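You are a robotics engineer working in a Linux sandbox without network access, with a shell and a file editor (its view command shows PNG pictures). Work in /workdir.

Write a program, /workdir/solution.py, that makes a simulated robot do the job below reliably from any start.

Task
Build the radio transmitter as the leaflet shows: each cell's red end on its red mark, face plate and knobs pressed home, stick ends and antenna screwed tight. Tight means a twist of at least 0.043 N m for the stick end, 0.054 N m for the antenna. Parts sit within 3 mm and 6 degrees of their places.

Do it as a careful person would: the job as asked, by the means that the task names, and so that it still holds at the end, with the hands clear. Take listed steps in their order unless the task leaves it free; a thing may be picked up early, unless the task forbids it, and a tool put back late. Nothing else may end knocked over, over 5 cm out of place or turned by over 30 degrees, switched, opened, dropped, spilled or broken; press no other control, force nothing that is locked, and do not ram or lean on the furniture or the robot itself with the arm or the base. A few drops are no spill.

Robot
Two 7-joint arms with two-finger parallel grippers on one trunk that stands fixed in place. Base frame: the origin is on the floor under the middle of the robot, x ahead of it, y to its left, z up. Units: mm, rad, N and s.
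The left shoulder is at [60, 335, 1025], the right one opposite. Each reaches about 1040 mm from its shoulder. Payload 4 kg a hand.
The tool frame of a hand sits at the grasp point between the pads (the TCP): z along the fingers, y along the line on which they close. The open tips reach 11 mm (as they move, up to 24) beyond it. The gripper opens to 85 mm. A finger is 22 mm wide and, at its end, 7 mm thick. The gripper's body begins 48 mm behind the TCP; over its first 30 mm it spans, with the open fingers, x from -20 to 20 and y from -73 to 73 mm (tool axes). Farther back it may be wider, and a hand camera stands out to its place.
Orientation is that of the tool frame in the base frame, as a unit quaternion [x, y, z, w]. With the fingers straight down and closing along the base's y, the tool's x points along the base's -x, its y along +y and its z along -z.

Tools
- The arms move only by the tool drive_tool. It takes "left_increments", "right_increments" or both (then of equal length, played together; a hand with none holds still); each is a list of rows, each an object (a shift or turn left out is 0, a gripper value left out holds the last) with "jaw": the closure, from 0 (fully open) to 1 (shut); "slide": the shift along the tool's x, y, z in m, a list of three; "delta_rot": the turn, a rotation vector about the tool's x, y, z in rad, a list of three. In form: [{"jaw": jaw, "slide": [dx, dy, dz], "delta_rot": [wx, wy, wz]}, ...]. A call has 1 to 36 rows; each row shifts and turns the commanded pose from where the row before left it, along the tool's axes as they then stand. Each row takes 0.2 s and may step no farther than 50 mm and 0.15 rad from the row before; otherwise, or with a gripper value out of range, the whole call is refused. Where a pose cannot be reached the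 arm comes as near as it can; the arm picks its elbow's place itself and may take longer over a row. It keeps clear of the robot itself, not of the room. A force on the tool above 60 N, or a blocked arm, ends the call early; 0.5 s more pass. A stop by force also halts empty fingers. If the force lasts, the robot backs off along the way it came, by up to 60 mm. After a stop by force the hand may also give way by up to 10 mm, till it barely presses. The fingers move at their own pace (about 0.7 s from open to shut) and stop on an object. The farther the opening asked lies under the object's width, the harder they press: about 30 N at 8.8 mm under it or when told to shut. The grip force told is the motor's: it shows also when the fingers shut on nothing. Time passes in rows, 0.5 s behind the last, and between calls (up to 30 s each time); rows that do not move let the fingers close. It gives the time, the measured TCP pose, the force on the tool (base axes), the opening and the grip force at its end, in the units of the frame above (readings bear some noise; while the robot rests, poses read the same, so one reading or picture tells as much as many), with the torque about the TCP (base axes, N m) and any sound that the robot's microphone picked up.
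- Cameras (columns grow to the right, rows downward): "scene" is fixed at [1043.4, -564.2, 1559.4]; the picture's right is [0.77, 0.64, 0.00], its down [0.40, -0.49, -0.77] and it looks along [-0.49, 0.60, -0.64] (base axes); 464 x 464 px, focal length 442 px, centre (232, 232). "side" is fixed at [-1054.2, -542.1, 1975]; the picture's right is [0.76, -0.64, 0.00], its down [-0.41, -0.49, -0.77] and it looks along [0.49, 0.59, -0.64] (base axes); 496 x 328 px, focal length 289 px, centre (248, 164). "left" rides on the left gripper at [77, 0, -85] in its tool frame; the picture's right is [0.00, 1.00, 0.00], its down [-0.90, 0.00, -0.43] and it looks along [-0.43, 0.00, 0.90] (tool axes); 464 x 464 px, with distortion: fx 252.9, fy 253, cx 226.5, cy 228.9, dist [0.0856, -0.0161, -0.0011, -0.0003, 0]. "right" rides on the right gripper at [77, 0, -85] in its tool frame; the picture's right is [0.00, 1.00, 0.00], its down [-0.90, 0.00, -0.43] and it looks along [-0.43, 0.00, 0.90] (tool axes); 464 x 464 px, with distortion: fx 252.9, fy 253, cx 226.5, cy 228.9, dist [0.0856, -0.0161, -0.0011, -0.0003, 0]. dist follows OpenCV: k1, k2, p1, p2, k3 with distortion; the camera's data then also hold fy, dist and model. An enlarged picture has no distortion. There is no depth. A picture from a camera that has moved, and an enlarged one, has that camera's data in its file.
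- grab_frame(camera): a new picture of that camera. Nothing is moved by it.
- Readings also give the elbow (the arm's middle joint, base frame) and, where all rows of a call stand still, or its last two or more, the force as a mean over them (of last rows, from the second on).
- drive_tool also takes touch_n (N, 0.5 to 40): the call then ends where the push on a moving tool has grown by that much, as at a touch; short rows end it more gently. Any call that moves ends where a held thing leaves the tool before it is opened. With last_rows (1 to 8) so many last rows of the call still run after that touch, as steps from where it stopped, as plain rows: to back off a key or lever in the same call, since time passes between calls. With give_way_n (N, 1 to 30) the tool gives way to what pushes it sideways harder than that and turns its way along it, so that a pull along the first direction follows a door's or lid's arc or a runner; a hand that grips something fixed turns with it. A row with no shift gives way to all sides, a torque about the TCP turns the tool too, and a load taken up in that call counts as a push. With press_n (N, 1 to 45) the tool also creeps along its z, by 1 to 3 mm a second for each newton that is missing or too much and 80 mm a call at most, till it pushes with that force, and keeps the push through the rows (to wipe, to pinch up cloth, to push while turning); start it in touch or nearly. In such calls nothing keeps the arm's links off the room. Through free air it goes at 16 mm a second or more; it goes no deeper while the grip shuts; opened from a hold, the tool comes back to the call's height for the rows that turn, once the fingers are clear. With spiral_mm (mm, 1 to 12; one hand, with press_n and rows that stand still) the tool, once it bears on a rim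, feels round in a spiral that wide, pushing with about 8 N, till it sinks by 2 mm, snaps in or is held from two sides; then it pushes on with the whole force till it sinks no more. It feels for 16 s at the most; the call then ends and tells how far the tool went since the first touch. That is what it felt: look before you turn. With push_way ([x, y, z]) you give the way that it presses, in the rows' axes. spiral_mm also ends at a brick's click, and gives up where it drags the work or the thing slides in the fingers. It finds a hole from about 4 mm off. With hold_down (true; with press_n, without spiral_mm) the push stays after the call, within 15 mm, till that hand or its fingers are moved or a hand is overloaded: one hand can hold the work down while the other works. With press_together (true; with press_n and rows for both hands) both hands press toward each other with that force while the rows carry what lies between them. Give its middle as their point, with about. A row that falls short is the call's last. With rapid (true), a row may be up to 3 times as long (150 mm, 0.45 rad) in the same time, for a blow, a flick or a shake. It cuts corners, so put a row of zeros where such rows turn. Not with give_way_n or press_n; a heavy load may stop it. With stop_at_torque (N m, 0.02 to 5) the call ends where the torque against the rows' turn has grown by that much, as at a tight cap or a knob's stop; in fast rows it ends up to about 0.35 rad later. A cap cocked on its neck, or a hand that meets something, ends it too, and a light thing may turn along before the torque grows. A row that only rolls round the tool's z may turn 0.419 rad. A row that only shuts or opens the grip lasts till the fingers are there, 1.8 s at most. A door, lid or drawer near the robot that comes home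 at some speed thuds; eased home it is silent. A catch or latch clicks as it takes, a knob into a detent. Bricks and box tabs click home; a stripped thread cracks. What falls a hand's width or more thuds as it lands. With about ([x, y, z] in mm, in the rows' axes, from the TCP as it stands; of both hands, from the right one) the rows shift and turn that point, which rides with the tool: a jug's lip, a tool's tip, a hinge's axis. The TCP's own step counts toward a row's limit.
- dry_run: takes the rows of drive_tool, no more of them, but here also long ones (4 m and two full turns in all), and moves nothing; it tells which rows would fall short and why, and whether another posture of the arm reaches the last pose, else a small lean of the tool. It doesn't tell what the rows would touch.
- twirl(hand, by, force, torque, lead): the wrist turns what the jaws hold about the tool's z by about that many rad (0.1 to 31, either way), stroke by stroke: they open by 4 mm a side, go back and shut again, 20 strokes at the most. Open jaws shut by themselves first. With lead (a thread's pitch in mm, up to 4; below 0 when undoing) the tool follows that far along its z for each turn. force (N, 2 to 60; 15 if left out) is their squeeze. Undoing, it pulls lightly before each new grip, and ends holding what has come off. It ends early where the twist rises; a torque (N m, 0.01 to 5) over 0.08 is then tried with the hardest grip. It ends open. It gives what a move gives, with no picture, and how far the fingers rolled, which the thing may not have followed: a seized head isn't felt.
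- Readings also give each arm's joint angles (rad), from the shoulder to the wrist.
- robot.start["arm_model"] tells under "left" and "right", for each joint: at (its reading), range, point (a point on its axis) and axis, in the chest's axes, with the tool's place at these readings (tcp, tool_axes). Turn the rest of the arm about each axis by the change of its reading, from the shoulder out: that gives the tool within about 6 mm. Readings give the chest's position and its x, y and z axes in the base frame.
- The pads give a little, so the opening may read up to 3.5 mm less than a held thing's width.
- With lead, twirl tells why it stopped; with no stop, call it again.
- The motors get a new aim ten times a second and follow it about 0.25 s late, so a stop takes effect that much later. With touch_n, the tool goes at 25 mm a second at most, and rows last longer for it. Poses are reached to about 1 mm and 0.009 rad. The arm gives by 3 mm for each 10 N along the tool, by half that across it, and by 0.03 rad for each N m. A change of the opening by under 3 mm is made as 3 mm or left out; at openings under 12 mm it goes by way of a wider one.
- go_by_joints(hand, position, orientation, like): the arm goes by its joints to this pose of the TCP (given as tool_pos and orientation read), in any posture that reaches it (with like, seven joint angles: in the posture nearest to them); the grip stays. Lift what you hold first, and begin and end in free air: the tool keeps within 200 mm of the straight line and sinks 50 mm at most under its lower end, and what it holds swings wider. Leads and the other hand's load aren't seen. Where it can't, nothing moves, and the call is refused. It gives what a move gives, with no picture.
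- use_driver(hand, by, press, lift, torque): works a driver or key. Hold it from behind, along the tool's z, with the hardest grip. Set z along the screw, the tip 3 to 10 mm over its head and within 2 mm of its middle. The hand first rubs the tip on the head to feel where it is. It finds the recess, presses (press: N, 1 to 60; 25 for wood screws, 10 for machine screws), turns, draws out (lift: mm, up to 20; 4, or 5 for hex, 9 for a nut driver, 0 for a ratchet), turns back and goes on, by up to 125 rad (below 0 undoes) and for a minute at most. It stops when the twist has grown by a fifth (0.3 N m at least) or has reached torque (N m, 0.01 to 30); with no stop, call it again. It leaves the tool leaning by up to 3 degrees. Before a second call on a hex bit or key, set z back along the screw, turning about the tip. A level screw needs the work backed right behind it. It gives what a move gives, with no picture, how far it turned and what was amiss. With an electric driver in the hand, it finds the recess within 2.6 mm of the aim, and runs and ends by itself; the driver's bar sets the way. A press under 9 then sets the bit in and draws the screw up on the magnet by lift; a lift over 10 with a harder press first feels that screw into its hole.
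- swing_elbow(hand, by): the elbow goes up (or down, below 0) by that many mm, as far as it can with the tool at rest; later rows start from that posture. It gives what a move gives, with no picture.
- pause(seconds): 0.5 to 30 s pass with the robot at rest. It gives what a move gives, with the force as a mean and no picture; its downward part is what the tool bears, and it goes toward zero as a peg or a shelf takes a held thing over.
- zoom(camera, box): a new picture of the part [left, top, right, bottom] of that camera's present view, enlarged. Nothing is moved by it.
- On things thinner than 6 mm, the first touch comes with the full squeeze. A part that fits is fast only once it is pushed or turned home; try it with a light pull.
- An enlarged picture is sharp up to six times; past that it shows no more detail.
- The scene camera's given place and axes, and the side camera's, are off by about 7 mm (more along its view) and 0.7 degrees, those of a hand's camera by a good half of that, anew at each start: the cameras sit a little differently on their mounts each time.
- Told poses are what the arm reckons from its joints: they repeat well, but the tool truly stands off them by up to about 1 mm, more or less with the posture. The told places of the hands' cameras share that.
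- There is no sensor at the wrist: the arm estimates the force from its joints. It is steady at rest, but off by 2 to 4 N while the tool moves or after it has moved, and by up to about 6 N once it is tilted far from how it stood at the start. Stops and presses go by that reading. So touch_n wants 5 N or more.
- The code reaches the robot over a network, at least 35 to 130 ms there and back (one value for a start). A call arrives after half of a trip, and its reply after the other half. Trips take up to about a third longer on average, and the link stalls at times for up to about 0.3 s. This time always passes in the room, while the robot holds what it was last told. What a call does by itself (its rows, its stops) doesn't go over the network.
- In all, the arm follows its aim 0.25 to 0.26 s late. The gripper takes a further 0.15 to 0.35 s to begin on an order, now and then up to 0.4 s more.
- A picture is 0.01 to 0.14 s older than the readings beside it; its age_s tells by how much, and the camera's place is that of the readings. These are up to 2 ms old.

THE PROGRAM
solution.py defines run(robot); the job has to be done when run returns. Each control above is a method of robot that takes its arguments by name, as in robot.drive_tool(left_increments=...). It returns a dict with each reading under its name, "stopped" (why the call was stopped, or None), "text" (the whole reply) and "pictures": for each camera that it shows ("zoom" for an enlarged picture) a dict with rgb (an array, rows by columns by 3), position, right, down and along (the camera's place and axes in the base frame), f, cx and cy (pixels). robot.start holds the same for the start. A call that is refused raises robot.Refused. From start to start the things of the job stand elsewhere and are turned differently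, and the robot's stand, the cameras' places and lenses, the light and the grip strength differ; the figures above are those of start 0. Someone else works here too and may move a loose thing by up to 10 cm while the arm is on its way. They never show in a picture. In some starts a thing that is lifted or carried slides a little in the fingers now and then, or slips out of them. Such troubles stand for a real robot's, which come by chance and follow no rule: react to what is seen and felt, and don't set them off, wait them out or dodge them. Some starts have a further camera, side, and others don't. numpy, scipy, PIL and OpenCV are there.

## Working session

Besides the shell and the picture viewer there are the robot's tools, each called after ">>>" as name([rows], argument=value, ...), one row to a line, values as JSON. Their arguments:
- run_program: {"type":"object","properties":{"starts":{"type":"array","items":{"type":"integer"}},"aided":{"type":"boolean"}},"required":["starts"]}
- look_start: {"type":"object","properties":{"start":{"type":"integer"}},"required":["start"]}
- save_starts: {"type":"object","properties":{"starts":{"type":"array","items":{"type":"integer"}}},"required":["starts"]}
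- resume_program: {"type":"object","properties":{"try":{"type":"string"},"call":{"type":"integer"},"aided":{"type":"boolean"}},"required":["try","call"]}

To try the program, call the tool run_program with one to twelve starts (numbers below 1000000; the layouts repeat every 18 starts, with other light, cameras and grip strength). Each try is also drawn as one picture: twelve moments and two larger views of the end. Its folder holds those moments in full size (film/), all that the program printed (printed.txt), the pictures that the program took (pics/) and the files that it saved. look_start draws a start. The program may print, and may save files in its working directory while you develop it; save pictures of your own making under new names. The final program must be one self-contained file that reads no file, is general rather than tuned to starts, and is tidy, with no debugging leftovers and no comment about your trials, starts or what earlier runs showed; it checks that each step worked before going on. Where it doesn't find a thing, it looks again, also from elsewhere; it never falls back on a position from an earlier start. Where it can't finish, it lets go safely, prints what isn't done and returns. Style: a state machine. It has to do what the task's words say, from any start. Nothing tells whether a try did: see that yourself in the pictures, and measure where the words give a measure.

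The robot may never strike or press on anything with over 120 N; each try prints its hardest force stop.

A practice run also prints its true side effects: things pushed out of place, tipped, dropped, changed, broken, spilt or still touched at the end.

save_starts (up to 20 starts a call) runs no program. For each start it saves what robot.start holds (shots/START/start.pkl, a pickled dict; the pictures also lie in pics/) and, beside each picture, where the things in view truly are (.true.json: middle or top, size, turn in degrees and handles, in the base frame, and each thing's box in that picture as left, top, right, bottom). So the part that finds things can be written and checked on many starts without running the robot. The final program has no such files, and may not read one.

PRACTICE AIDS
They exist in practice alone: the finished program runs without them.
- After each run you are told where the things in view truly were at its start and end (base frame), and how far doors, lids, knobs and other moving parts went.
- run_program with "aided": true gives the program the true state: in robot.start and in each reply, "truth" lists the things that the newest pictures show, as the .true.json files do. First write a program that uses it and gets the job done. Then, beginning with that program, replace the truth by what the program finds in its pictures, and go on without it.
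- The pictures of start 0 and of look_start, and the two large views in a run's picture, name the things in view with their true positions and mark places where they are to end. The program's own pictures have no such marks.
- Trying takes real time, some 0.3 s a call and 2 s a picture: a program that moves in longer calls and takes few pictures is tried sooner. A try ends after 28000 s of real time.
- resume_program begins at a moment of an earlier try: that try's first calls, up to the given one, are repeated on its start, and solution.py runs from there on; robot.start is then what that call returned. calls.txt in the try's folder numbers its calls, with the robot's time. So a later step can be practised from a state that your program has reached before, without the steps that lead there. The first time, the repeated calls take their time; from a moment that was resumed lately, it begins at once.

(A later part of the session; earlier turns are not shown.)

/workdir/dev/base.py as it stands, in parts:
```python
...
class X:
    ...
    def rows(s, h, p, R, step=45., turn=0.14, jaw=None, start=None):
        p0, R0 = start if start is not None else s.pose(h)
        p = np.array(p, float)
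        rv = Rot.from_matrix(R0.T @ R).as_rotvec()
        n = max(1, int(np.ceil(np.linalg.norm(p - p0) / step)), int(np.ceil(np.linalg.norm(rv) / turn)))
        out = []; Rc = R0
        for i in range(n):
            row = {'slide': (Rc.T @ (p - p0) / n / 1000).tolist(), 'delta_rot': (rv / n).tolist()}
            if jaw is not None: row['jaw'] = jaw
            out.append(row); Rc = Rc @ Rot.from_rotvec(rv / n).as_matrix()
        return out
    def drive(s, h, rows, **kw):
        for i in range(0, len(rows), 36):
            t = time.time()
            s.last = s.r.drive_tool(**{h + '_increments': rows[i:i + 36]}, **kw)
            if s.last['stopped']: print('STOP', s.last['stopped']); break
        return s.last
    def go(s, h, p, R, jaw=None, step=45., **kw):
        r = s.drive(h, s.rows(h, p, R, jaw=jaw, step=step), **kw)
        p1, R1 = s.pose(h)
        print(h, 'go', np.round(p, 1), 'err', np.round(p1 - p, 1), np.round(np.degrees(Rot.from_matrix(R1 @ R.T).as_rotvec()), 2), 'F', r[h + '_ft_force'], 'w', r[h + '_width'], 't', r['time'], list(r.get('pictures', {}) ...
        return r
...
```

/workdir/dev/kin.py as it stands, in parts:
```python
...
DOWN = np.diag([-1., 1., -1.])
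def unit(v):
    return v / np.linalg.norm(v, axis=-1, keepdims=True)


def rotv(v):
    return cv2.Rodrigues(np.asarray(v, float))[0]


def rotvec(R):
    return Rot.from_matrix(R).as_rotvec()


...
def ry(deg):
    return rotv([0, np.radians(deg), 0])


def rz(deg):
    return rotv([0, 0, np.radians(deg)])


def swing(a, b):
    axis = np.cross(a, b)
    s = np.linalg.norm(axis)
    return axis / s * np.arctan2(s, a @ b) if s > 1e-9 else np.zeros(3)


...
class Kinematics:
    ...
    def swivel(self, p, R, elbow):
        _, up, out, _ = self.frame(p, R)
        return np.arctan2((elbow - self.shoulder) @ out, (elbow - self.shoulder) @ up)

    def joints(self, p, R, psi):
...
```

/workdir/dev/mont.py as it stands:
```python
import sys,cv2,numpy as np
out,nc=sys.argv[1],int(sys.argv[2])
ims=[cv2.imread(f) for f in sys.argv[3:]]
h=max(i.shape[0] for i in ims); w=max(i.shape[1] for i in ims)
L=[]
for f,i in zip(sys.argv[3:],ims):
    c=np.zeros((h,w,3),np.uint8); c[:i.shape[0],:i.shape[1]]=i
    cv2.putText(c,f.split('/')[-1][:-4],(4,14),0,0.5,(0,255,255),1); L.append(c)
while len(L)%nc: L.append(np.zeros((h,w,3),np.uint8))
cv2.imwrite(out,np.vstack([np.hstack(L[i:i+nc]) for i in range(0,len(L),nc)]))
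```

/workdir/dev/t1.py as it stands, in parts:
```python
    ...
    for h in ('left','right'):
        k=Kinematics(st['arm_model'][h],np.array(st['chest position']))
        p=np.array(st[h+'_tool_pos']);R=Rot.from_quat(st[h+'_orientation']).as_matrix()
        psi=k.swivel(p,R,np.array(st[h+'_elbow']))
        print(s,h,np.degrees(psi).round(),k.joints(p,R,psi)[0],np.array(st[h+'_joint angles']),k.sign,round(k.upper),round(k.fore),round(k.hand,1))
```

```bash
cd /workdir; cat > dev/xarm.py <<'EOF'
from kin import *
np.set_printoptions(precision=2,suppress=True,linewidth=200)
a_ = np.arctan2(0.43, 0.903)
CAMR = np.array([[0, 1, 0], [-np.cos(a_), 0, -np.sin(a_)], [-np.sin(a_), 0, np.cos(a_)]]).T
CAMP = np.array([77., 0, -85])
def tool(yaw, lean=0, towards=0):
    """yaw about z, then leaning so that the fingers point towards that heading"""
    return rz(towards) @ ry(-lean) @ rz(yaw - towards) @ DOWN
class XA:
    def __init__(s, robot, h, log):
        s.r, s.h, s.log = robot, h, log
        s.k = Kinematics(robot.start['arm_model'][h], np.array(robot.start['chest position']))
        s.take(robot.start); s.cmd = s.p.copy(), s.R.copy(); s.shots = {}
    def take(s, r):
        h = s.h; s.last = r
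        s.p = np.array(r[h + '_tool_pos']); s.R = Rot.from_quat(r[h + '_orientation']).as_matrix()
        s.q = np.array(r[h + '_joint angles']); s.psi = s.k.swivel(s.p, s.R, np.array(r[h + '_elbow']))
        s.F = np.array(r[h + '_ft_force']); s.M = np.array(r[h + '_moment']); s.w = r[h + '_width']; s.g = r[h + '_grasp_force']
    def rep(s, tag):
        print(s.h[0], tag, 't %.1f' % s.last['time'], s.p.round(1), 'e', (s.p - s.cmd[0]).round(1), np.degrees(rotvec(s.R @ s.cmd[1].T)).round(1), 'psi %.0f' % np.degrees(s.psi), 'q', s.q[3:].round(1), 'F', s.F, 'M', s.M, 'w', s.w, s.g, s.last['stopped'] or '', file=s.log, flush=True)
    def jump(s, p, R, psi=20):
        q, n = s.k.joints(np.array(p, float), R, np.radians(psi))
        s.take(s.r.go_by_joints(hand=s.h, position=list(map(float, p)), orientation=Rot.from_matrix(R).as_quat().tolist(), like=q.tolist()))
        s.cmd = np.array(p, float), R; s.rep('jump')
    def path(s, p, R, step=45., turn=0.14):
        p0, R0 = s.cmd; p = np.array(p, float)
        sw = swing(R0[:, 2], R[:, 2]); M = (rotv(sw) @ R0).T @ R
        phi0 = np.arctan2(M[1, 0], M[0, 0]); best = None
        for phi in (phi0, phi0 - 2 * np.pi * np.sign(phi0)):
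            n = max(1, int(np.ceil(np.linalg.norm(p - p0) / step)), int(np.ceil((np.linalg.norm(sw) + abs(phi)) / turn)))
            t = np.arange(1, n + 1) / n
            P = p0 + t[:, None] * (p - p0); RR = np.array([rotv(sw * u) @ R0 @ rotv([0, 0, phi * u]) for u in t])
            q, d = s.k.joints(P, RR, s.psi)
            q7 = np.unwrap(np.r_[s.q[6], q[:, 6]])
            c = max(0, np.abs(q7).max() - 2.9) * 100 + abs(phi)
            if best is None or c < best[0]: best = c, P, RR
        return list(zip(best[1], best[2]))
    def follow(s, poses, jaw=None, tag='go', **kw):
        p0, R0 = s.cmd; rows = []
        for p, R in poses:
            row = {'slide': (R0.T @ (p - p0) / 1000).tolist(), 'delta_rot': rotvec(R0.T @ R).tolist()}
            if jaw is not None: row['jaw'] = float(jaw)
            rows.append(row); p0, R0 = p, R
        for i in range(0, len(rows), 36):
            s.take(s.r.drive_tool(**{s.h + '_increments': rows[i:i + 36]}, **kw))
            s.cmd = poses[min(i + 35, len(rows) - 1)]
            s.rep(tag)
            extra = [l for l in s.last['text'].split('\n') if not l.startswith(('left_', 'right_', 'time', 'chest', 'left joints', 'right joints'))]
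            if extra: print('    ', extra, file=s.log, flush=True)
            if s.last['stopped'] or 'out of reach' in s.last['text']: s.cmd = s.p.copy(), s.R.copy(); break
    def go(s, p, R=None, step=45., turn=0.14, **kw):
        s.follow(s.path(p, s.cmd[1] if R is None else R, step, turn), **kw)
    def jaw(s, w):
        s.follow([s.cmd], jaw=np.clip(1 - w / 85., 0, 1), tag='jaw')
    def px(s, P):
        q = (s.R @ CAMR).T @ (np.array(P, float) - s.p - s.R @ CAMP)
        return 226.5 + 252.9 * q[0] / q[2], 228.9 + 253 * q[1] / q[2], q[2]
    def zoom(s, box, name):
        r = s.r.zoom(camera=s.h, box=[int(b) for b in box]); pic = r['pictures']['zoom']
        pic.update(tool_p=s.p, tool_R=s.R, hand=s.h, w=s.w, truth=r.get('truth'))
        cv2.imwrite(name + '.png', pic['rgb'][:, :, ::-1]); pickle.dump(pic, open(name + '.pkl', 'wb'))
        A = np.c_[pic['right'], pic['down'], pic['along']]
        print('   pic', name, (s.R.T @ (pic['position'] - s.p)).round(1), np.degrees(rotvec(s.R.T @ A @ CAMR.T)), file=s.log, flush=True)
        return pic
    def zoom_at(s, P, mm, name):
        u, v, d = s.px(P); hw = min(232, max(39, 252.9 * mm / d / 2))
        u = np.clip(u, hw, 464 - hw); v = np.clip(v, hw, 464 - hw)
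        return s.zoom([u - hw, v - hw, u + hw, v + hw], name)
    def aim(s, P, dist, R, off=0):
        ray = R @ CAMR @ np.array([0, -np.sin(np.radians(off)), np.cos(np.radians(off))])
        s.go(np.array(P, float) - dist * ray - R @ CAMP, R)
EOF
cat > solution.py <<'EOF'
import sys; sys.path.insert(0,'/workdir/dev')
from xarm import *
def run(robot):
    log=open('log.txt','w')
    L,R=XA(robot,'left',log),XA(robot,'right',log)
    y0=[t for t in robot.start['truth'] if t['name']=='face plate'][0]['centre'][1]-205
    R.jump([450,-380,1000],tool(-150))
    L.jump([450,380,1000],tool(150))
    for A,sg in ((R,-1),(L,1)):
        h=A.h[0]
        A.go([560,sg*200,950],tool(sg*180,25))
        for k in range(6): A.go(A.cmd[0]+[0.3,0,0])
        A.follow([A.cmd]*3)
        for w in (85,42,14):
            A.jaw(w); A.zoom([20,190,444,464],f'{h}_fing{w}')
            if w<20: A.zoom_at([*(A.p+A.R@[0,0,10])],45,f'{h}_fingz')
        A.jaw(0)
        for i,y in enumerate((200,0)):
            A.go([620,y0+sg*y,960],tool(sg*180,25)); A.zoom([0,0,464,464],f'{h}_ov{i}')
        C=np.array([685,y0,765.])
        for i,(Rt,d,off) in enumerate(((tool(sg*180,25),260,12),(tool(sg*120,25,sg*-30),260,12),(tool(sg*70,25,sg*-20),260,12),(tool(0,15),260,12),(tool(sg*240,25,sg*-20),260,12))):
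            A.aim(C,d,Rt,off)
            A.zoom_at(C,250,f'{h}_case{i}')
            for j,(dx,dy) in enumerate(((-45,-42),(-45,42),(45,-42),(45,42))):
                A.zoom_at(C+[dx,dy,0],120,f'{h}_case{i}_{j}')
        if sg>0:
            C=np.array([710,y0+205,767.])
            for i,(Rt,d,off) in enumerate(((tool(sg*180,25),260,12),(tool(sg*90,25,sg*-20),260,12),(tool(0,15),260,12))):
                A.aim(C,d,Rt,off)
                A.zoom_at(C,250,f'{h}_plate{i}')
                for j,(dx,dy) in enumerate(((-45,-42),(-45,42),(45,-42),(45,42))):
                    A.zoom_at(C+[dx,dy,0],120,f'{h}_plate{i}_{j}')
        else:
            for n,P,s in (('gimbal',[528,-151,778],80),('radio',[705,-270,762],60),('disp',[689,-192,765],75),('cell',[570,-204,761],90),('stick',[609,-127,759],40),('ant',[780,-277,796],110)):
                for i,Rt in enumerate((tool(-180,25),tool(-90,25,10),tool(0,25))):
                    A.aim(P,250,Rt,12); A.zoom_at(P,s,f'{h}_{n}{i}')
        A.go([450,sg*380,1000],tool(sg*150))
    # the right gripper seen by the left camera
    R.go([520,-60,960],tool(-180,0))
    for i,(Rt) in enumerate((tool(90,60,-90),)):
        L.aim(R.p+[0,0,40],330,Rt,12)
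        for j,(yaw,w) in enumerate(((-180,85),(-90,85),(-90,42),(-90,14),(-270,14))):
            R.go(R.cmd[0],tool(yaw)); R.jaw(w)
            pic=L.zoom_at(R.p+[0,0,60],260,f'grip{j}'); pickle.dump((R.p,R.R,R.w),open(f'grip{j}_pose.pkl','wb'))
            L.zoom_at(R.p+[0,0,10],130,f'gripz{j}')
EOF
```

```text
(no output)
```

>>> run_program(starts=[0], aided=true)

```text
start 0: the program ran to its end; ended at 194 s after 180 calls; force stops 0; side effects: none; picture: runs/005_start0/film.png
truly, at the start (base frame, mm): stick gimbal middle [528.0, -151.0, 778.0], turned 56.0 degrees; stick gimbal middle [765.0, -220.0, 778.0], turned -94.0 degrees; radio module middle [705.0, -270.0, 762.0], turned -6.0 degrees; display module middle [689.0, -192.0, 765.0], turned -43.0 degrees; round cell middle [570.0, -204.0, 761.0], turned 0.0 degrees; round cell middle [570.0, -266.0, 761.0], turned -180.0 degrees; stick end middle [609.0, -127.0, 759.0], turned 28.0 degrees; stick end middle [660.0, -277.0, 759.0], turned 163.0 degrees; trim knob middle [534.0, 237.0, 760.0], turned 114.0 degrees; trim knob middle [597.0, 191.0, 760.0], turned 18.0 degrees; face plate middle [710.0, 200.0, 774.0], turned -90.0 degrees; menu knob middle [565.0, 22.0, 760.0], turned 162.0 degrees; antenna middle [780.0, -277.0, 796.0], turned -90.0 degrees; folded teal t-shirt middle [638.0, -435.0, 771.0], turned -89.0 degrees; folded teal t-shirt middle [647.0, -442.0, 750.0], turned -91.0 degrees; gear grease jar middle [590.0, 370.0, 769.0], turned -90.0 degrees
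truly, at the end (base frame, mm): stick gimbal middle [528.0, -151.0, 778.0], turned 56.0 degrees; stick gimbal middle [765.0, -220.0, 778.0], turned -94.0 degrees; radio module middle [705.0, -270.0, 762.0], turned -6.0 degrees; display module middle [689.0, -192.0, 765.0], turned -43.0 degrees; round cell middle [570.0, -204.0, 761.0], turned 0.0 degrees; round cell middle [570.0, -266.0, 761.0], turned -180.0 degrees; stick end middle [609.0, -127.0, 759.0], turned 28.0 degrees; stick end middle [660.0, -277.0, 759.0], turned 163.0 degrees; trim knob middle [534.0, 237.0, 760.0], turned 114.0 degrees; trim knob middle [597.0, 191.0, 760.0], turned 18.0 degrees; face plate middle [710.0, 200.0, 774.0], turned -90.0 degrees; menu knob middle [565.0, 22.0, 760.0], turned 162.0 degrees; antenna middle [780.0, -277.0, 796.0], turned -90.0 degrees; transmitter case middle [685.0, -5.0, 775.0], turned -90.0 degrees; transmitter building board middle [665.0, -5.0, 752.0], turned -90.0 degrees; gear grease jar middle [590.0, 370.0, 769.0], turned -90.0 degrees
```

```bash
cd /workdir/runs/005_start0; grep -v "pic .*_[0-3] " log.txt | cut -c1-190 | head -75
```

```text
r jump t 6.7 [ 449.6 -380.  1000. ] e [-0.4  0.   0. ] [ 0.1  0.1 -0.1] psi 20 q [1.7 0.3 1.2 0.4] F [0.8 0.3 0. ] M [ 0.03  0.29 -0.12] w 85.1 0.1 
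l jump t 13.8 [450.3 379.7 999.6] e [ 0.3 -0.3 -0.4] [-0.2  0.2 -0.2] psi 20 q [1.7 0.3 1.2 0.4] F [-1.5 -1.1 -1.7] M [ 0.32 -0.23  0.04] w 85.1 0.1 
r go t 15.8 [ 559.9 -200.   949.7] e [-0.1  0.  -0.3] [ 0.   0.2 -0.2] psi 10 q [ 1.9  0.6  0.6 -0.8] F [ 0.4  1.7 -1.5] M [-0.36 -0.01 -0.24] w 85.1 0.3 
r go t 16.6 [ 559.8 -199.8  950.2] e [-0.5  0.2  0.2] [ 0.   0.  -0.1] psi 10 q [ 1.9  0.6  0.6 -0.8] F [ 0.6  1.4 -1.6] M [-0.22 -0.09 -0.24] w 85.1 0.0 
r go t 17.4 [ 561.3 -200.   950.3] e [0.7 0.  0.3] [ 0.   0.  -0.1] psi 10 q [ 1.9  0.6  0.6 -0.8] F [ 1.   1.4 -1.5] M [-0.23  0.09 -0.17] w 85.1 0.0 
r go t 18.2 [ 561.1 -200.   950.2] e [0.2 0.  0.2] [ 0.   0.  -0.1] psi 10 q [ 1.9  0.6  0.6 -0.8] F [ 0.9  1.5 -1.5] M [-0.24  0.08 -0.18] w 85.1 0.2 
r go t 19.0 [ 561.2 -200.   950.3] e [0.  0.  0.3] [ 0.   0.  -0.1] psi 10 q [ 1.9  0.6  0.6 -0.8] F [ 0.8  1.5 -1.4] M [-0.23  0.07 -0.17] w 85.1 0.2 
r go t 19.8 [ 561.1 -200.   950.2] e [-0.4  0.   0.2] [ 0.   0.  -0.1] psi 10 q [ 1.9  0.6  0.6 -0.8] F [ 0.9  1.4 -1.4] M [-0.24  0.08 -0.17] w 85.1 0.0 
r go t 20.5 [ 562.  -199.3  950.4] e [0.2 0.7 0.4] [ 0.   0.  -0.1] psi 10 q [ 1.9  0.6  0.6 -0.8] F [-0.1  1.2 -1. ] M [-0.27 -0.02 -0.14] w 85.1 0.0 
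r go t 21.7 [ 561.9 -199.3  950.3] e [0.1 0.7 0.3] [ 0.   0.  -0.1] psi 10 q [ 1.9  0.6  0.6 -0.8] F [-0.2  1.2 -1. ] M [-0.27 -0.03 -0.13] w 85.1 0.2 
r jaw t 22.5 [ 561.9 -199.3  950.3] e [0.1 0.7 0.3] [ 0.   0.  -0.1] psi 10 q [ 1.9  0.6  0.6 -0.8] F [-0.1  1.2 -0.9] M [-0.27 -0.02 -0.13] w 85.1 0.1 
   pic r_fing85 [ 76.9   0.3 -85.2] [ 0.01  0.02 -0.1 ]
r jaw t 24.5 [ 561.9 -199.3  950.3] e [0.1 0.7 0.3] [ 0.   0.  -0.1] psi 10 q [ 1.9  0.6  0.6 -0.8] F [-0.2  1.1 -0.9] M [-0.26 -0.02 -0.13] w 42.3 0.1 
   pic r_fing42 [ 76.9   0.3 -85.2] [ 0.01  0.02 -0.1 ]
r jaw t 25.8 [ 561.9 -199.3  950.3] e [0.1 0.7 0.3] [ 0.   0.  -0.1] psi 10 q [ 1.9  0.6  0.6 -0.8] F [-0.2  1.2 -1.1] M [-0.27 -0.03 -0.14] w 14.5 0.1 
   pic r_fing14 [ 76.9   0.3 -85.2] [ 0.01  0.02 -0.1 ]
   pic r_fingz [ 76.9   0.3 -85.2] [ 0.01  0.02 -0.1 ]
r jaw t 27.1 [ 561.9 -199.3  950.3] e [0.1 0.7 0.3] [ 0.   0.  -0.1] psi 10 q [ 1.9  0.6  0.6 -0.8] F [-0.1  1.1 -1. ] M [-0.26 -0.02 -0.13] w 0.0 22.8 
r go t 28.1 [ 619.7 -204.9  960.1] e [-0.3  0.1  0.1] [ 0.   0.2 -0. ] psi 12 q [ 1.7  0.5  0.7 -0.7] F [-0.1  0.5 -1.2] M [-0.21 -0.24 -0.24] w 0.0 22.4 
   pic r_ov0 [ 77.7   0.7 -85.3] [-0.03  0.07  0.02]
r go t 29.9 [620.4  -5.1 959.9] e [ 0.4 -0.1 -0.1] [-0.2  0.  -0.2] psi 14 q [ 1.3  0.6  0.9 -1. ] F [ 0.5  1.1 -0.8] M [-0.17 -0.15 -0.06] w 0.0 22.2 
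   pic r_ov1 [ 76.7  -0.  -85.2] [ 0.14 -0.06 -0.06]
r go t 30.9 [599.7  -4.7 910.6] e [0.6 0.3 0.4] [ 0.  -0.1 -0.1] psi 11 q [ 1.5  0.7  0.8 -1.1] F [ 0.9  1.5 -0.8] M [-0.28 -0.02 -0.05] w 0.0 22.1 
   pic r_case0 [ 76.9   0.2 -85. ] [-0.01 -0.07 -0.11]
r go t 33.8 [616.2 -53.7 911.3] e [-0.3  0.4  0.2] [-0.  -0.2 -0. ] psi 28 q [1.6 0.8 0.6 0. ] F [ 0.2  2.3 -0.3] M [-0.42 -0.03 -0.2 ] w 0.0 21.9 
   pic r_case1 [ 76.5   0.5 -85.6] [ 0.06 -0.05 -0.15]
r go t 36.3 [624.5 -44.5 917.4] e [0.5 0.2 0.3] [ 0.  -0.2  0.4] psi 33 q [1.5 1.  0.8 0.7] F [ 0.5  1.4 -0.5] M [-0.17  0.   -0.25] w 0.0 22.2 
   pic r_case2 [ 76.6  -0.1 -85.4] [ 0.07  0.04 -0.01]
r go t 39.6 [657.   -4.6 931.3] e [-0.5  0.4 -0.1] [ 0.2 -0.1  0. ] psi 50 q [1.  1.  1.3 2.1] F [-0.5  1.2 -1.5] M [-0.05 -0.34 -0.1 ] w 0.0 21.6 
   pic r_case3 [ 76.8  -0.4 -85. ] [ 0.02 -0.02 -0.02]
r go t 47.1 [610.5 -14.  916. ] e [0.1 0.9 0.1] [0.1 0.  0.3] psi 9 q [ 1.5  0.4  0.6 -1.9] F [ 0.8  2.  -1.8] M [-0.23 -0.08 -0.27] w 0.0 22.3 
   pic r_case4 [ 77.4   0.  -84.8] [-0.03 -0.04 -0.05]
r go t 50.0 [ 444.5 -151.2  913.4] e [ 0.4 -0.2  0. ] [ 0.1 -0.1  0.4] psi 6 q [ 2.2  0.8  0.5 -1.3] F [ 1.4  3.1 -1.1] M [-0.3   0.06 -0.24] w 0.0 22.4 
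   pic r_gimbal0 [ 77.5   0.2 -85. ] [-0.   -0.01  0.01]
r go t 53.1 [ 462.5 -181.1  919.8] e [ 0.   0.2 -0.1] [ 0.  -0.   0.3] psi 13 q [2.2 0.8 0.4 0.4] F [ 0.7  1.1 -1.7] M [-0.19 -0.1  -0.11] w 0.0 22.3 
   pic r_gimbal1 [ 76.7   0.4 -85.2] [-0.04 -0.06 -0.11]
r go t 56.2 [ 479.  -150.   928.8] e [ 0.8  1.  -0.5] [-0.   0.2  0.2] psi 27 q [2.  1.1 0.8 1.7] F [-0.4  1.3 -0.7] M [-0.3  -0.23 -0.07] w 0.0 21.8 
   pic r_gimbal2 [ 76.6  -0.2 -85.4] [-0.02  0.05  0.1 ]
r go t 61.5 [ 622.6 -268.9  896.9] e [ 1.5  1.1 -0.5] [-0.   0.2  0.1] psi 10 q [ 1.8  0.5  0.4 -0.6] F [-0.3  2.2  0.1] M [-0.31  0.02 -0.11] w 0.0 21.2 
   pic r_radio0 [ 77.    0.6 -85.1] [-0.11 -0.03 -0.05]
r go t 64.6 [ 640.3 -300.   903.6] e [ 0.8  0.3 -0.3] [-0.1  0.   0.2] psi 31 q [1.7 0.9 0.6 0.8] F [-0.1  1.3 -0.6] M [-0.23 -0.06 -0.13] w 0.0 22.1 
   pic r_radio1 [ 76.3   0.4 -84.8] [ 0.03 -0.08  0.12]
r go t 67.7 [ 656.4 -269.2  912.4] e [ 1.2  0.8 -0.9] [-0.2 -0.1  0.2] psi 44 q [1.6 1.2 0.9 2.1] F [ 0.5  1.  -1.2] M [-0.21 -0.14 -0.21] w 0.0 21.8 
   pic r_radio2 [ 76.7   0.2 -85. ] [ 0.03 -0.05 -0.03]
r go t 73.0 [ 606.4 -191.2  900.1] e [ 1.3  0.8 -0.3] [ 0.4 -0.1 -0. ] psi 12 q [ 1.8  0.7  0.5 -0.9] F [-0.7  1.9 -0.4] M [-0.3  -0.34 -0.28] w 0.0 22.1 
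   pic r_disp0 [ 76.8   0.4 -85.2] [-0.02 -0.03 -0.14]
r go t 76.0 [ 624.6 -221.6  905.8] e [ 1.1  0.7 -1.1] [ 0.1 -0.2  0. ] psi 30 q [1.8 1.  0.6 0.6] F [-0.1  1.  -0.1] M [-0.14  0.02 -0.01] w 0.0 21.8 
   pic r_disp1 [ 76.5   0.3 -85.4] [-0.01  0.06  0.03]
r go t 79.1 [ 640.5 -190.9  914.6] e [ 1.3  1.1 -1.7] [-0.   0.3  0.2] psi 43 q [1.6 1.2 0.9 2. ] F [-0.2  0.8  0.5] M [-0.13 -0.17 -0.1 ] w 0.0 21.5 
   pic r_disp2 [ 76.5  -0.2 -85.3] [ 0.07 -0.04 -0.04]
r go t 84.4 [ 487.1 -203.3  894.6] e [ 1.   0.7 -1.8] [ 0.1  0.  -0.3] psi 9 q [ 2.2  0.9  0.4 -1.2] F [ 1.2  3.4 -0.3] M [-0.45  0.16 -0.27] w 0.0 21.7 
   pic r_cell0 [ 77.    0.3 -85.2] [ 0.    0.04 -0.06]
r go t 87.5 [ 506.  -232.8  901.6] e [ 1.5  1.5 -1.3] [ 0.2  0.  -0.1] psi 23 q [2.1 1.1 0.5 0.3] F [-1.1  2.7 -1.6] M [-0.35 -0.26 -0.13] w 0.0 22.1 
   pic r_cell1 [ 76.5   0.2 -85.4] [-0.03  0.03 -0.01]
r go t 90.6 [ 522.  -203.1  910.8] e [ 1.8  0.9 -1.5] [ 0.   0.3 -0.2] psi 36 q [2.  1.2 0.8 1.7] F [-0.2  1.2 -1.1] M [-0.09 -0.17 -0.22] w 0.0 22.2 
   pic r_cell2 [ 76.6  -0.2 -85.2] [0.03 0.   0.02]
r go t 95.9 [ 527.  -125.7  893.3] e [ 1.9  1.3 -1.1] [ 0.2  0.2 -0.3] psi 15 q [ 1.9  0.9  0.6 -1.4] F [-2.4  1.5 -0.2] M [-0.27 -0.44 -0.08] w 0.0 22.2 
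   pic r_stick0 [ 77.1   0.5 -84.9] [ 0.05 -0.06 -0.14]
r go t 98.9 [ 545.4 -156.4  898.8] e [ 1.9  0.9 -2.1] [-0.2  0.   0. ] psi 29 q [1.9 1.1 0.6 0.2] F [-1.3  1.8 -0.2] M [-0.31 -0.29 -0.23] w 0.0 21.5 
   pic r_stick1 [ 76.7   0.3 -85.2] [ 0.05 -0.02 -0.08]
r go t 102.0 [ 561.1 -125.9  908.3] e [ 1.9  1.1 -2. ] [ 0.  -0.1 -0.2] psi 41 q [1.8 1.3 1.  1.7] F [-0.4  1.  -0.2] M [-0.12 -0.19 -0.18] w 0.0 22.0 
   pic r_stick2 [ 76.8  -0.4 -84.8] [-0.05 -0.07 -0.1 ]
r go t 107.4 [ 697.8 -276.3  929.7] e [ 1.7  0.7 -1.7] [ 0.2  0.  -0.3] psi 24 q [ 1.5  0.7  0.7 -0.6] F [ 0.5  1.6 -0.6] M [-0.26 -0.05 -0.13] w 0.0 21.9 
   pic r_ant0 [ 77.1   0.5 -85.1] [-0.04 -0.06 -0.03]
r go t 110.5 [ 715.7 -307.   935.4] e [ 1.2  0.3 -2.5] [ 0.1 -0.1 -0.1] psi 45 q [1.4 1.  0.9 0.9] F [ 0.5  1.7 -0.1] M [-0.39  0.   -0.16] w 0.0 22.0 
   pic r_ant1 [ 76.7   0.3 -85. ] [ 0.   -0.1   0.02]
r go t 113.7 [ 731.4 -276.7  944. ] e [ 1.2  0.3 -3.3] [ 0.   0.2 -0.2] psi 56 q [1.3 1.2 1.1 2.3] F [-1.   3.1  0. ] M [-0.34 -0.29 -0.2 ] w 0.0 22.0 
   pic r_ant2 [ 76.3  -0.2 -85.2] [ 0.07 -0.02 -0.16]
r go t 118.8 [ 451.2 -378.5  998. ] e [ 1.2  1.5 -2. ] [ 0.1 -0.2 -0.1] psi 23 q [1.7 0.3 1.2 0.3] F [1.3 0.5 0.1] M [-0.04  0.27 -0.1 ] w 0.0 22.5 
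l go t 121.5 [561.  201.1 950.6] e [1.  1.1 0.6] [-0.1  0.2  0.1] psi 10 q [ 1.9  0.5  0.6 -0.8] F [-1.7 -3.3 -0.6] M [ 0.47 -0.2   0.18] w 85.1 0.0 
l go t 123.0 [560.1 200.4 950.5] e [-0.2  0.4  0.5] [-0.1  0.2  0.1] psi 10 q [ 1.9  0.5  0.6 -0.8] F [-1.7 -3.1 -0.7] M [ 0.47 -0.27  0.18] w 85.1 0.0 
l go t 123.8 [560.9 199.6 950.5] e [ 0.3 -0.4  0.5] [-0.1  0.2  0.1] psi 10 q [ 1.9  0.5  0.6 -0.8] F [-1.4 -2.7  0.4] M [ 0.46 -0.13  0.14] w 85.1 0.1 
l go t 124.6 [560.9 199.6 950.4] e [ 0.  -0.4  0.4] [-0.1  0.2  0.1] psi 10 q [ 1.9  0.5  0.6 -0.8] F [-1.2 -2.6  0.1] M [ 0.44 -0.12  0.14] w 85.1 0.1 
l go t 125.4 [561.4 200.2 950.5] e [0.2 0.2 0.5] [-0.1  0.2  0.1] psi 10 q [ 1.9  0.5  0.6 -0.8] F [-1.1 -1.7  0.1] M [ 0.36 -0.12  0.1 ] w 85.1 0.1 
l go t 126.2 [561.4 200.1 950.4] e [-0.1  0.1  0.4] [-0.1  0.2  0.1] psi 10 q [ 1.9  0.5  0.6 -0.8] F [-1.1 -1.9  0.3] M [ 0.38 -0.11  0.11] w 85.1 0.1 
```

```bash
cd /workdir/runs/005_start0; python3 /workdir/dev/mont.py /workdir/v/a.png 4 r_ov0.png r_ov1.png l_ov0.png r_case0.png r_fing85.png r_fing42.png r_fing14.png r_fingz.png grip0.png grip1.png grip3.png grip4.png
```

```text
(no output)
```

View /workdir/v/a.png

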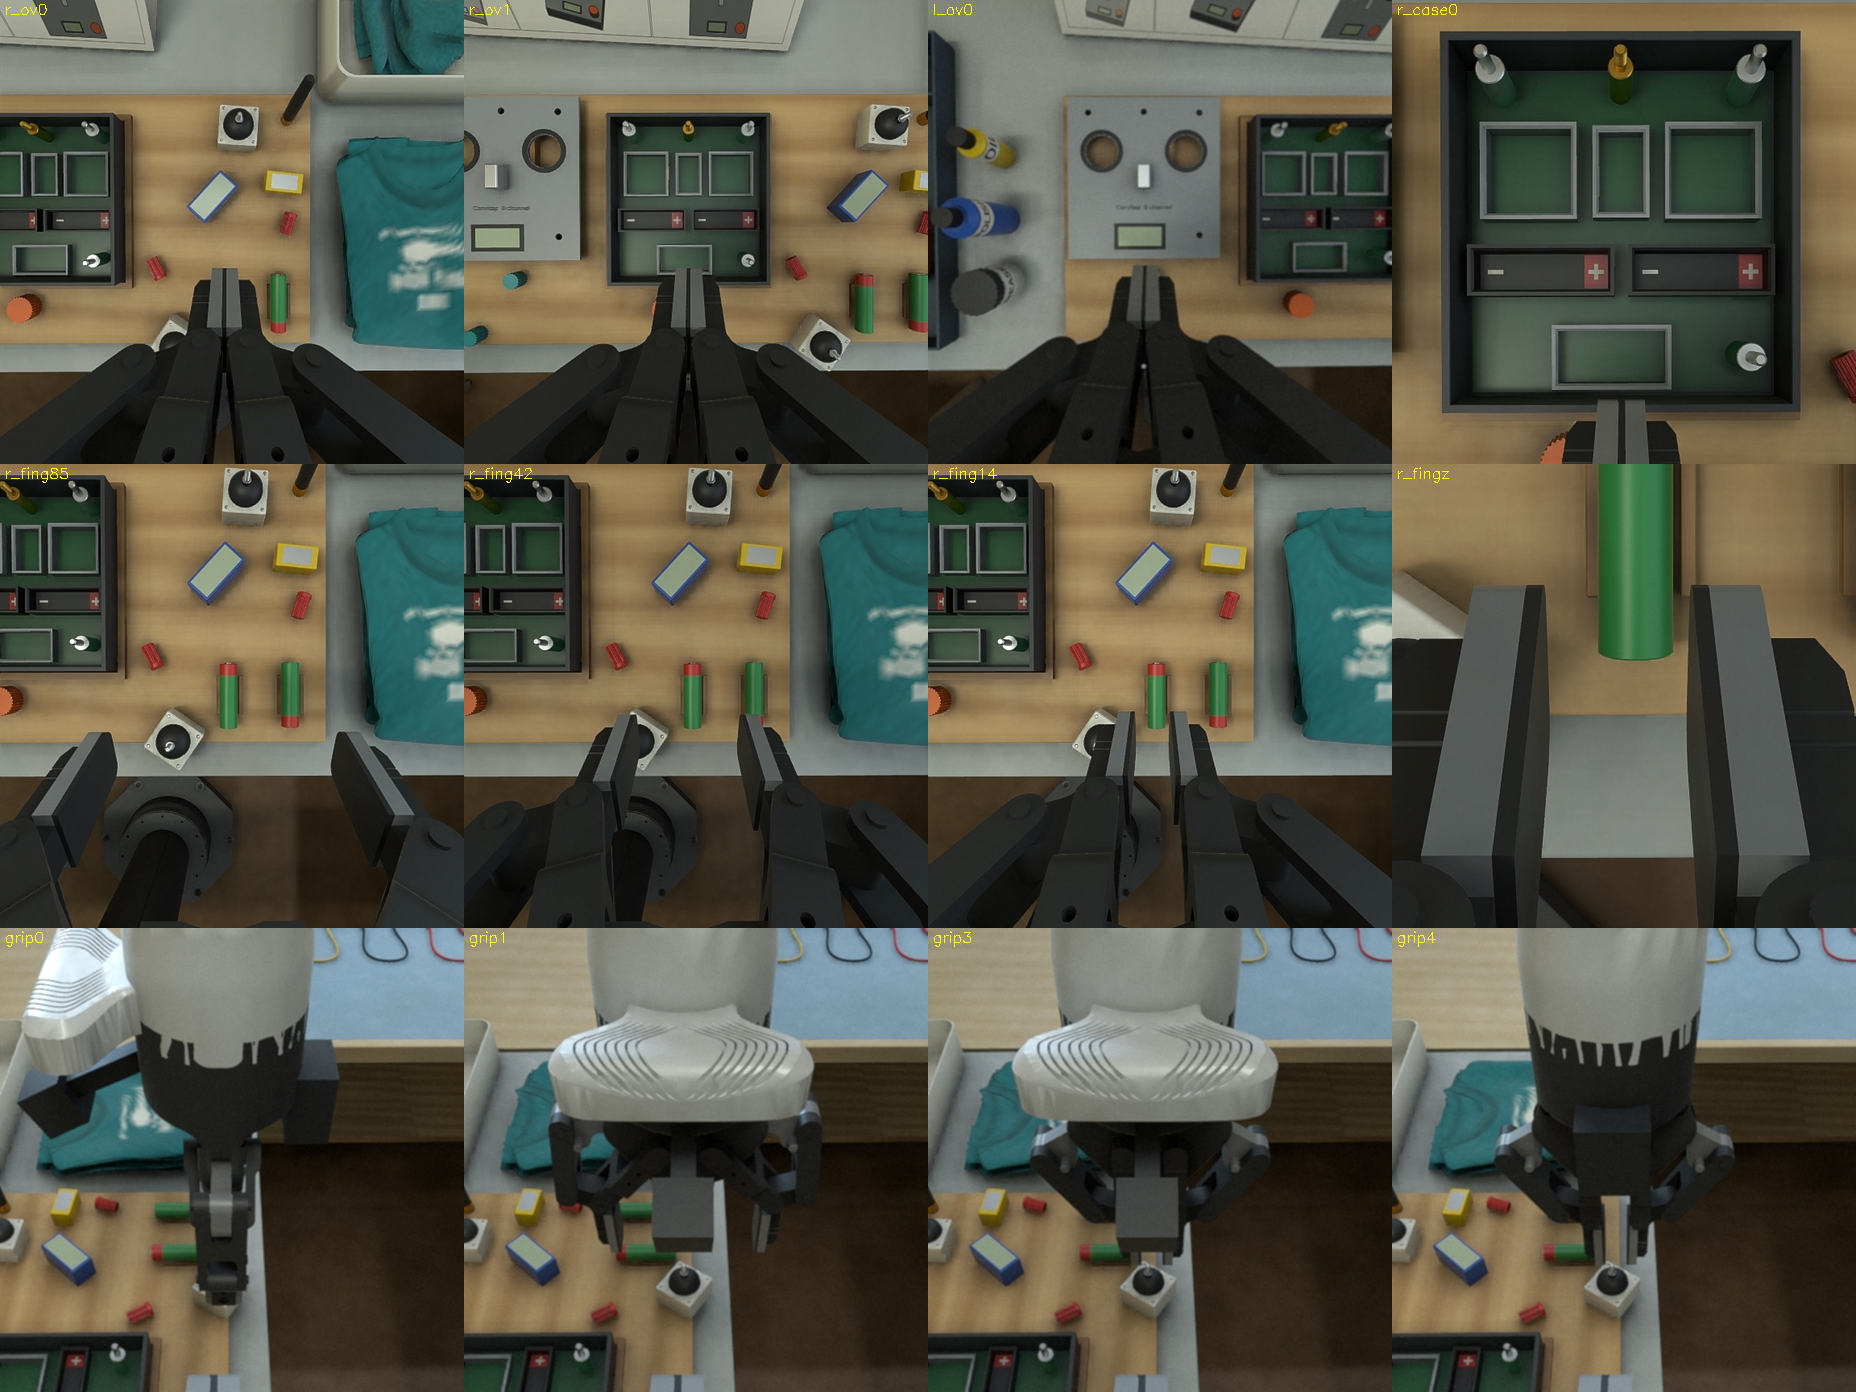

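```bash
cd /workdir; cat > dev/dv.py <<'EOF'
import sys; sys.path.insert(0,'/workdir/dev')
from xarm import *
from scipy.optimize import least_squares
from scipy.ndimage import map_coordinates, gaussian_filter1d
class V:
    def __init__(s, path):
        p = pickle.load(open(path if path.endswith('.pkl') else path + '.pkl', 'rb')); s.pic = p; s.name=path
        s.rgb = p['rgb']; s.c0 = np.array(p['position'], float)
        A = np.c_[p['right'], p['down'], p['along']]; u, _, vt = np.linalg.svd(A); s.A0 = u @ vt
        s.f0, s.cx, s.cy = p['f'], p['cx'], p['cy']; s.hand = p.get('hand'); s.cal(np.zeros(7))
        s.lum = s.rgb.astype(np.float32).mean(2)
    def cal(s, x):
        s.c = s.c0 + s.A0 @ x[:3]; s.A = s.A0 @ rotv(x[3:6]); s.f = s.f0 * (1 + (x[6] if len(x) > 6 else 0))
    def proj(s, P):
        q = (np.asarray(P, float) - s.c) @ s.A
        return q[..., :2] / q[..., 2:] * s.f + [s.cx, s.cy]
    def ray(s, uv):
        uv = np.asarray(uv, float)
        return unit(np.concatenate([(uv - [s.cx, s.cy]) / s.f, np.ones(uv.shape[:-1] + (1,))], -1) @ s.A.T)
    def hit(s, uv, z):
        d = s.ray(uv); return s.c + d * ((z - s.c[2]) / d[..., 2:])
    def ortho(s, cx, cy, z, hx, hy, k=5, grid=10):
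        X, Y = np.meshgrid(cx + hx - np.arange(int(2 * hx * k)) / k, cy + hy - np.arange(int(2 * hy * k)) / k, indexing='ij')
        uv = s.proj(np.stack([X, Y, np.full_like(X, z)], -1)).astype(np.float32)
        im = cv2.remap(s.rgb[:, :, ::-1], uv[..., 0], uv[..., 1], cv2.INTER_CUBIC)
        for a in np.arange(-int(hx / grid) * grid, hx + 1, grid):
            cv2.putText(im, str(int(a)), (0, int((hx - a) * k)), 0, 0.35, (0, 255, 255))
            for b in np.arange(-int(hy / grid) * grid, hy + 1, grid):
                cv2.circle(im, (int((hy - b) * k), int((hx - a) * k)), 1, (0, 255, 255), -1)
        for b in np.arange(-int(hy / grid) * grid, hy + 1, grid): cv2.putText(im, str(int(b)), (int((hy - b) * k), 10), 0, 0.35, (0, 255, 255))
        return im
EOF
python3 - <<'EOF'
import sys; sys.path.insert(0,'/workdir/dev')
from dv import *
d='runs/005_start0/'
a=V(d+'r_case0').ortho(685,-5,765,100,95,4.5); b=V(d+'l_plate0').ortho(710,200,767,100,95,4.5)
cv2.imwrite('v/a.png',np.hstack([a,b]))
EOF
```

```text
(no output)
```

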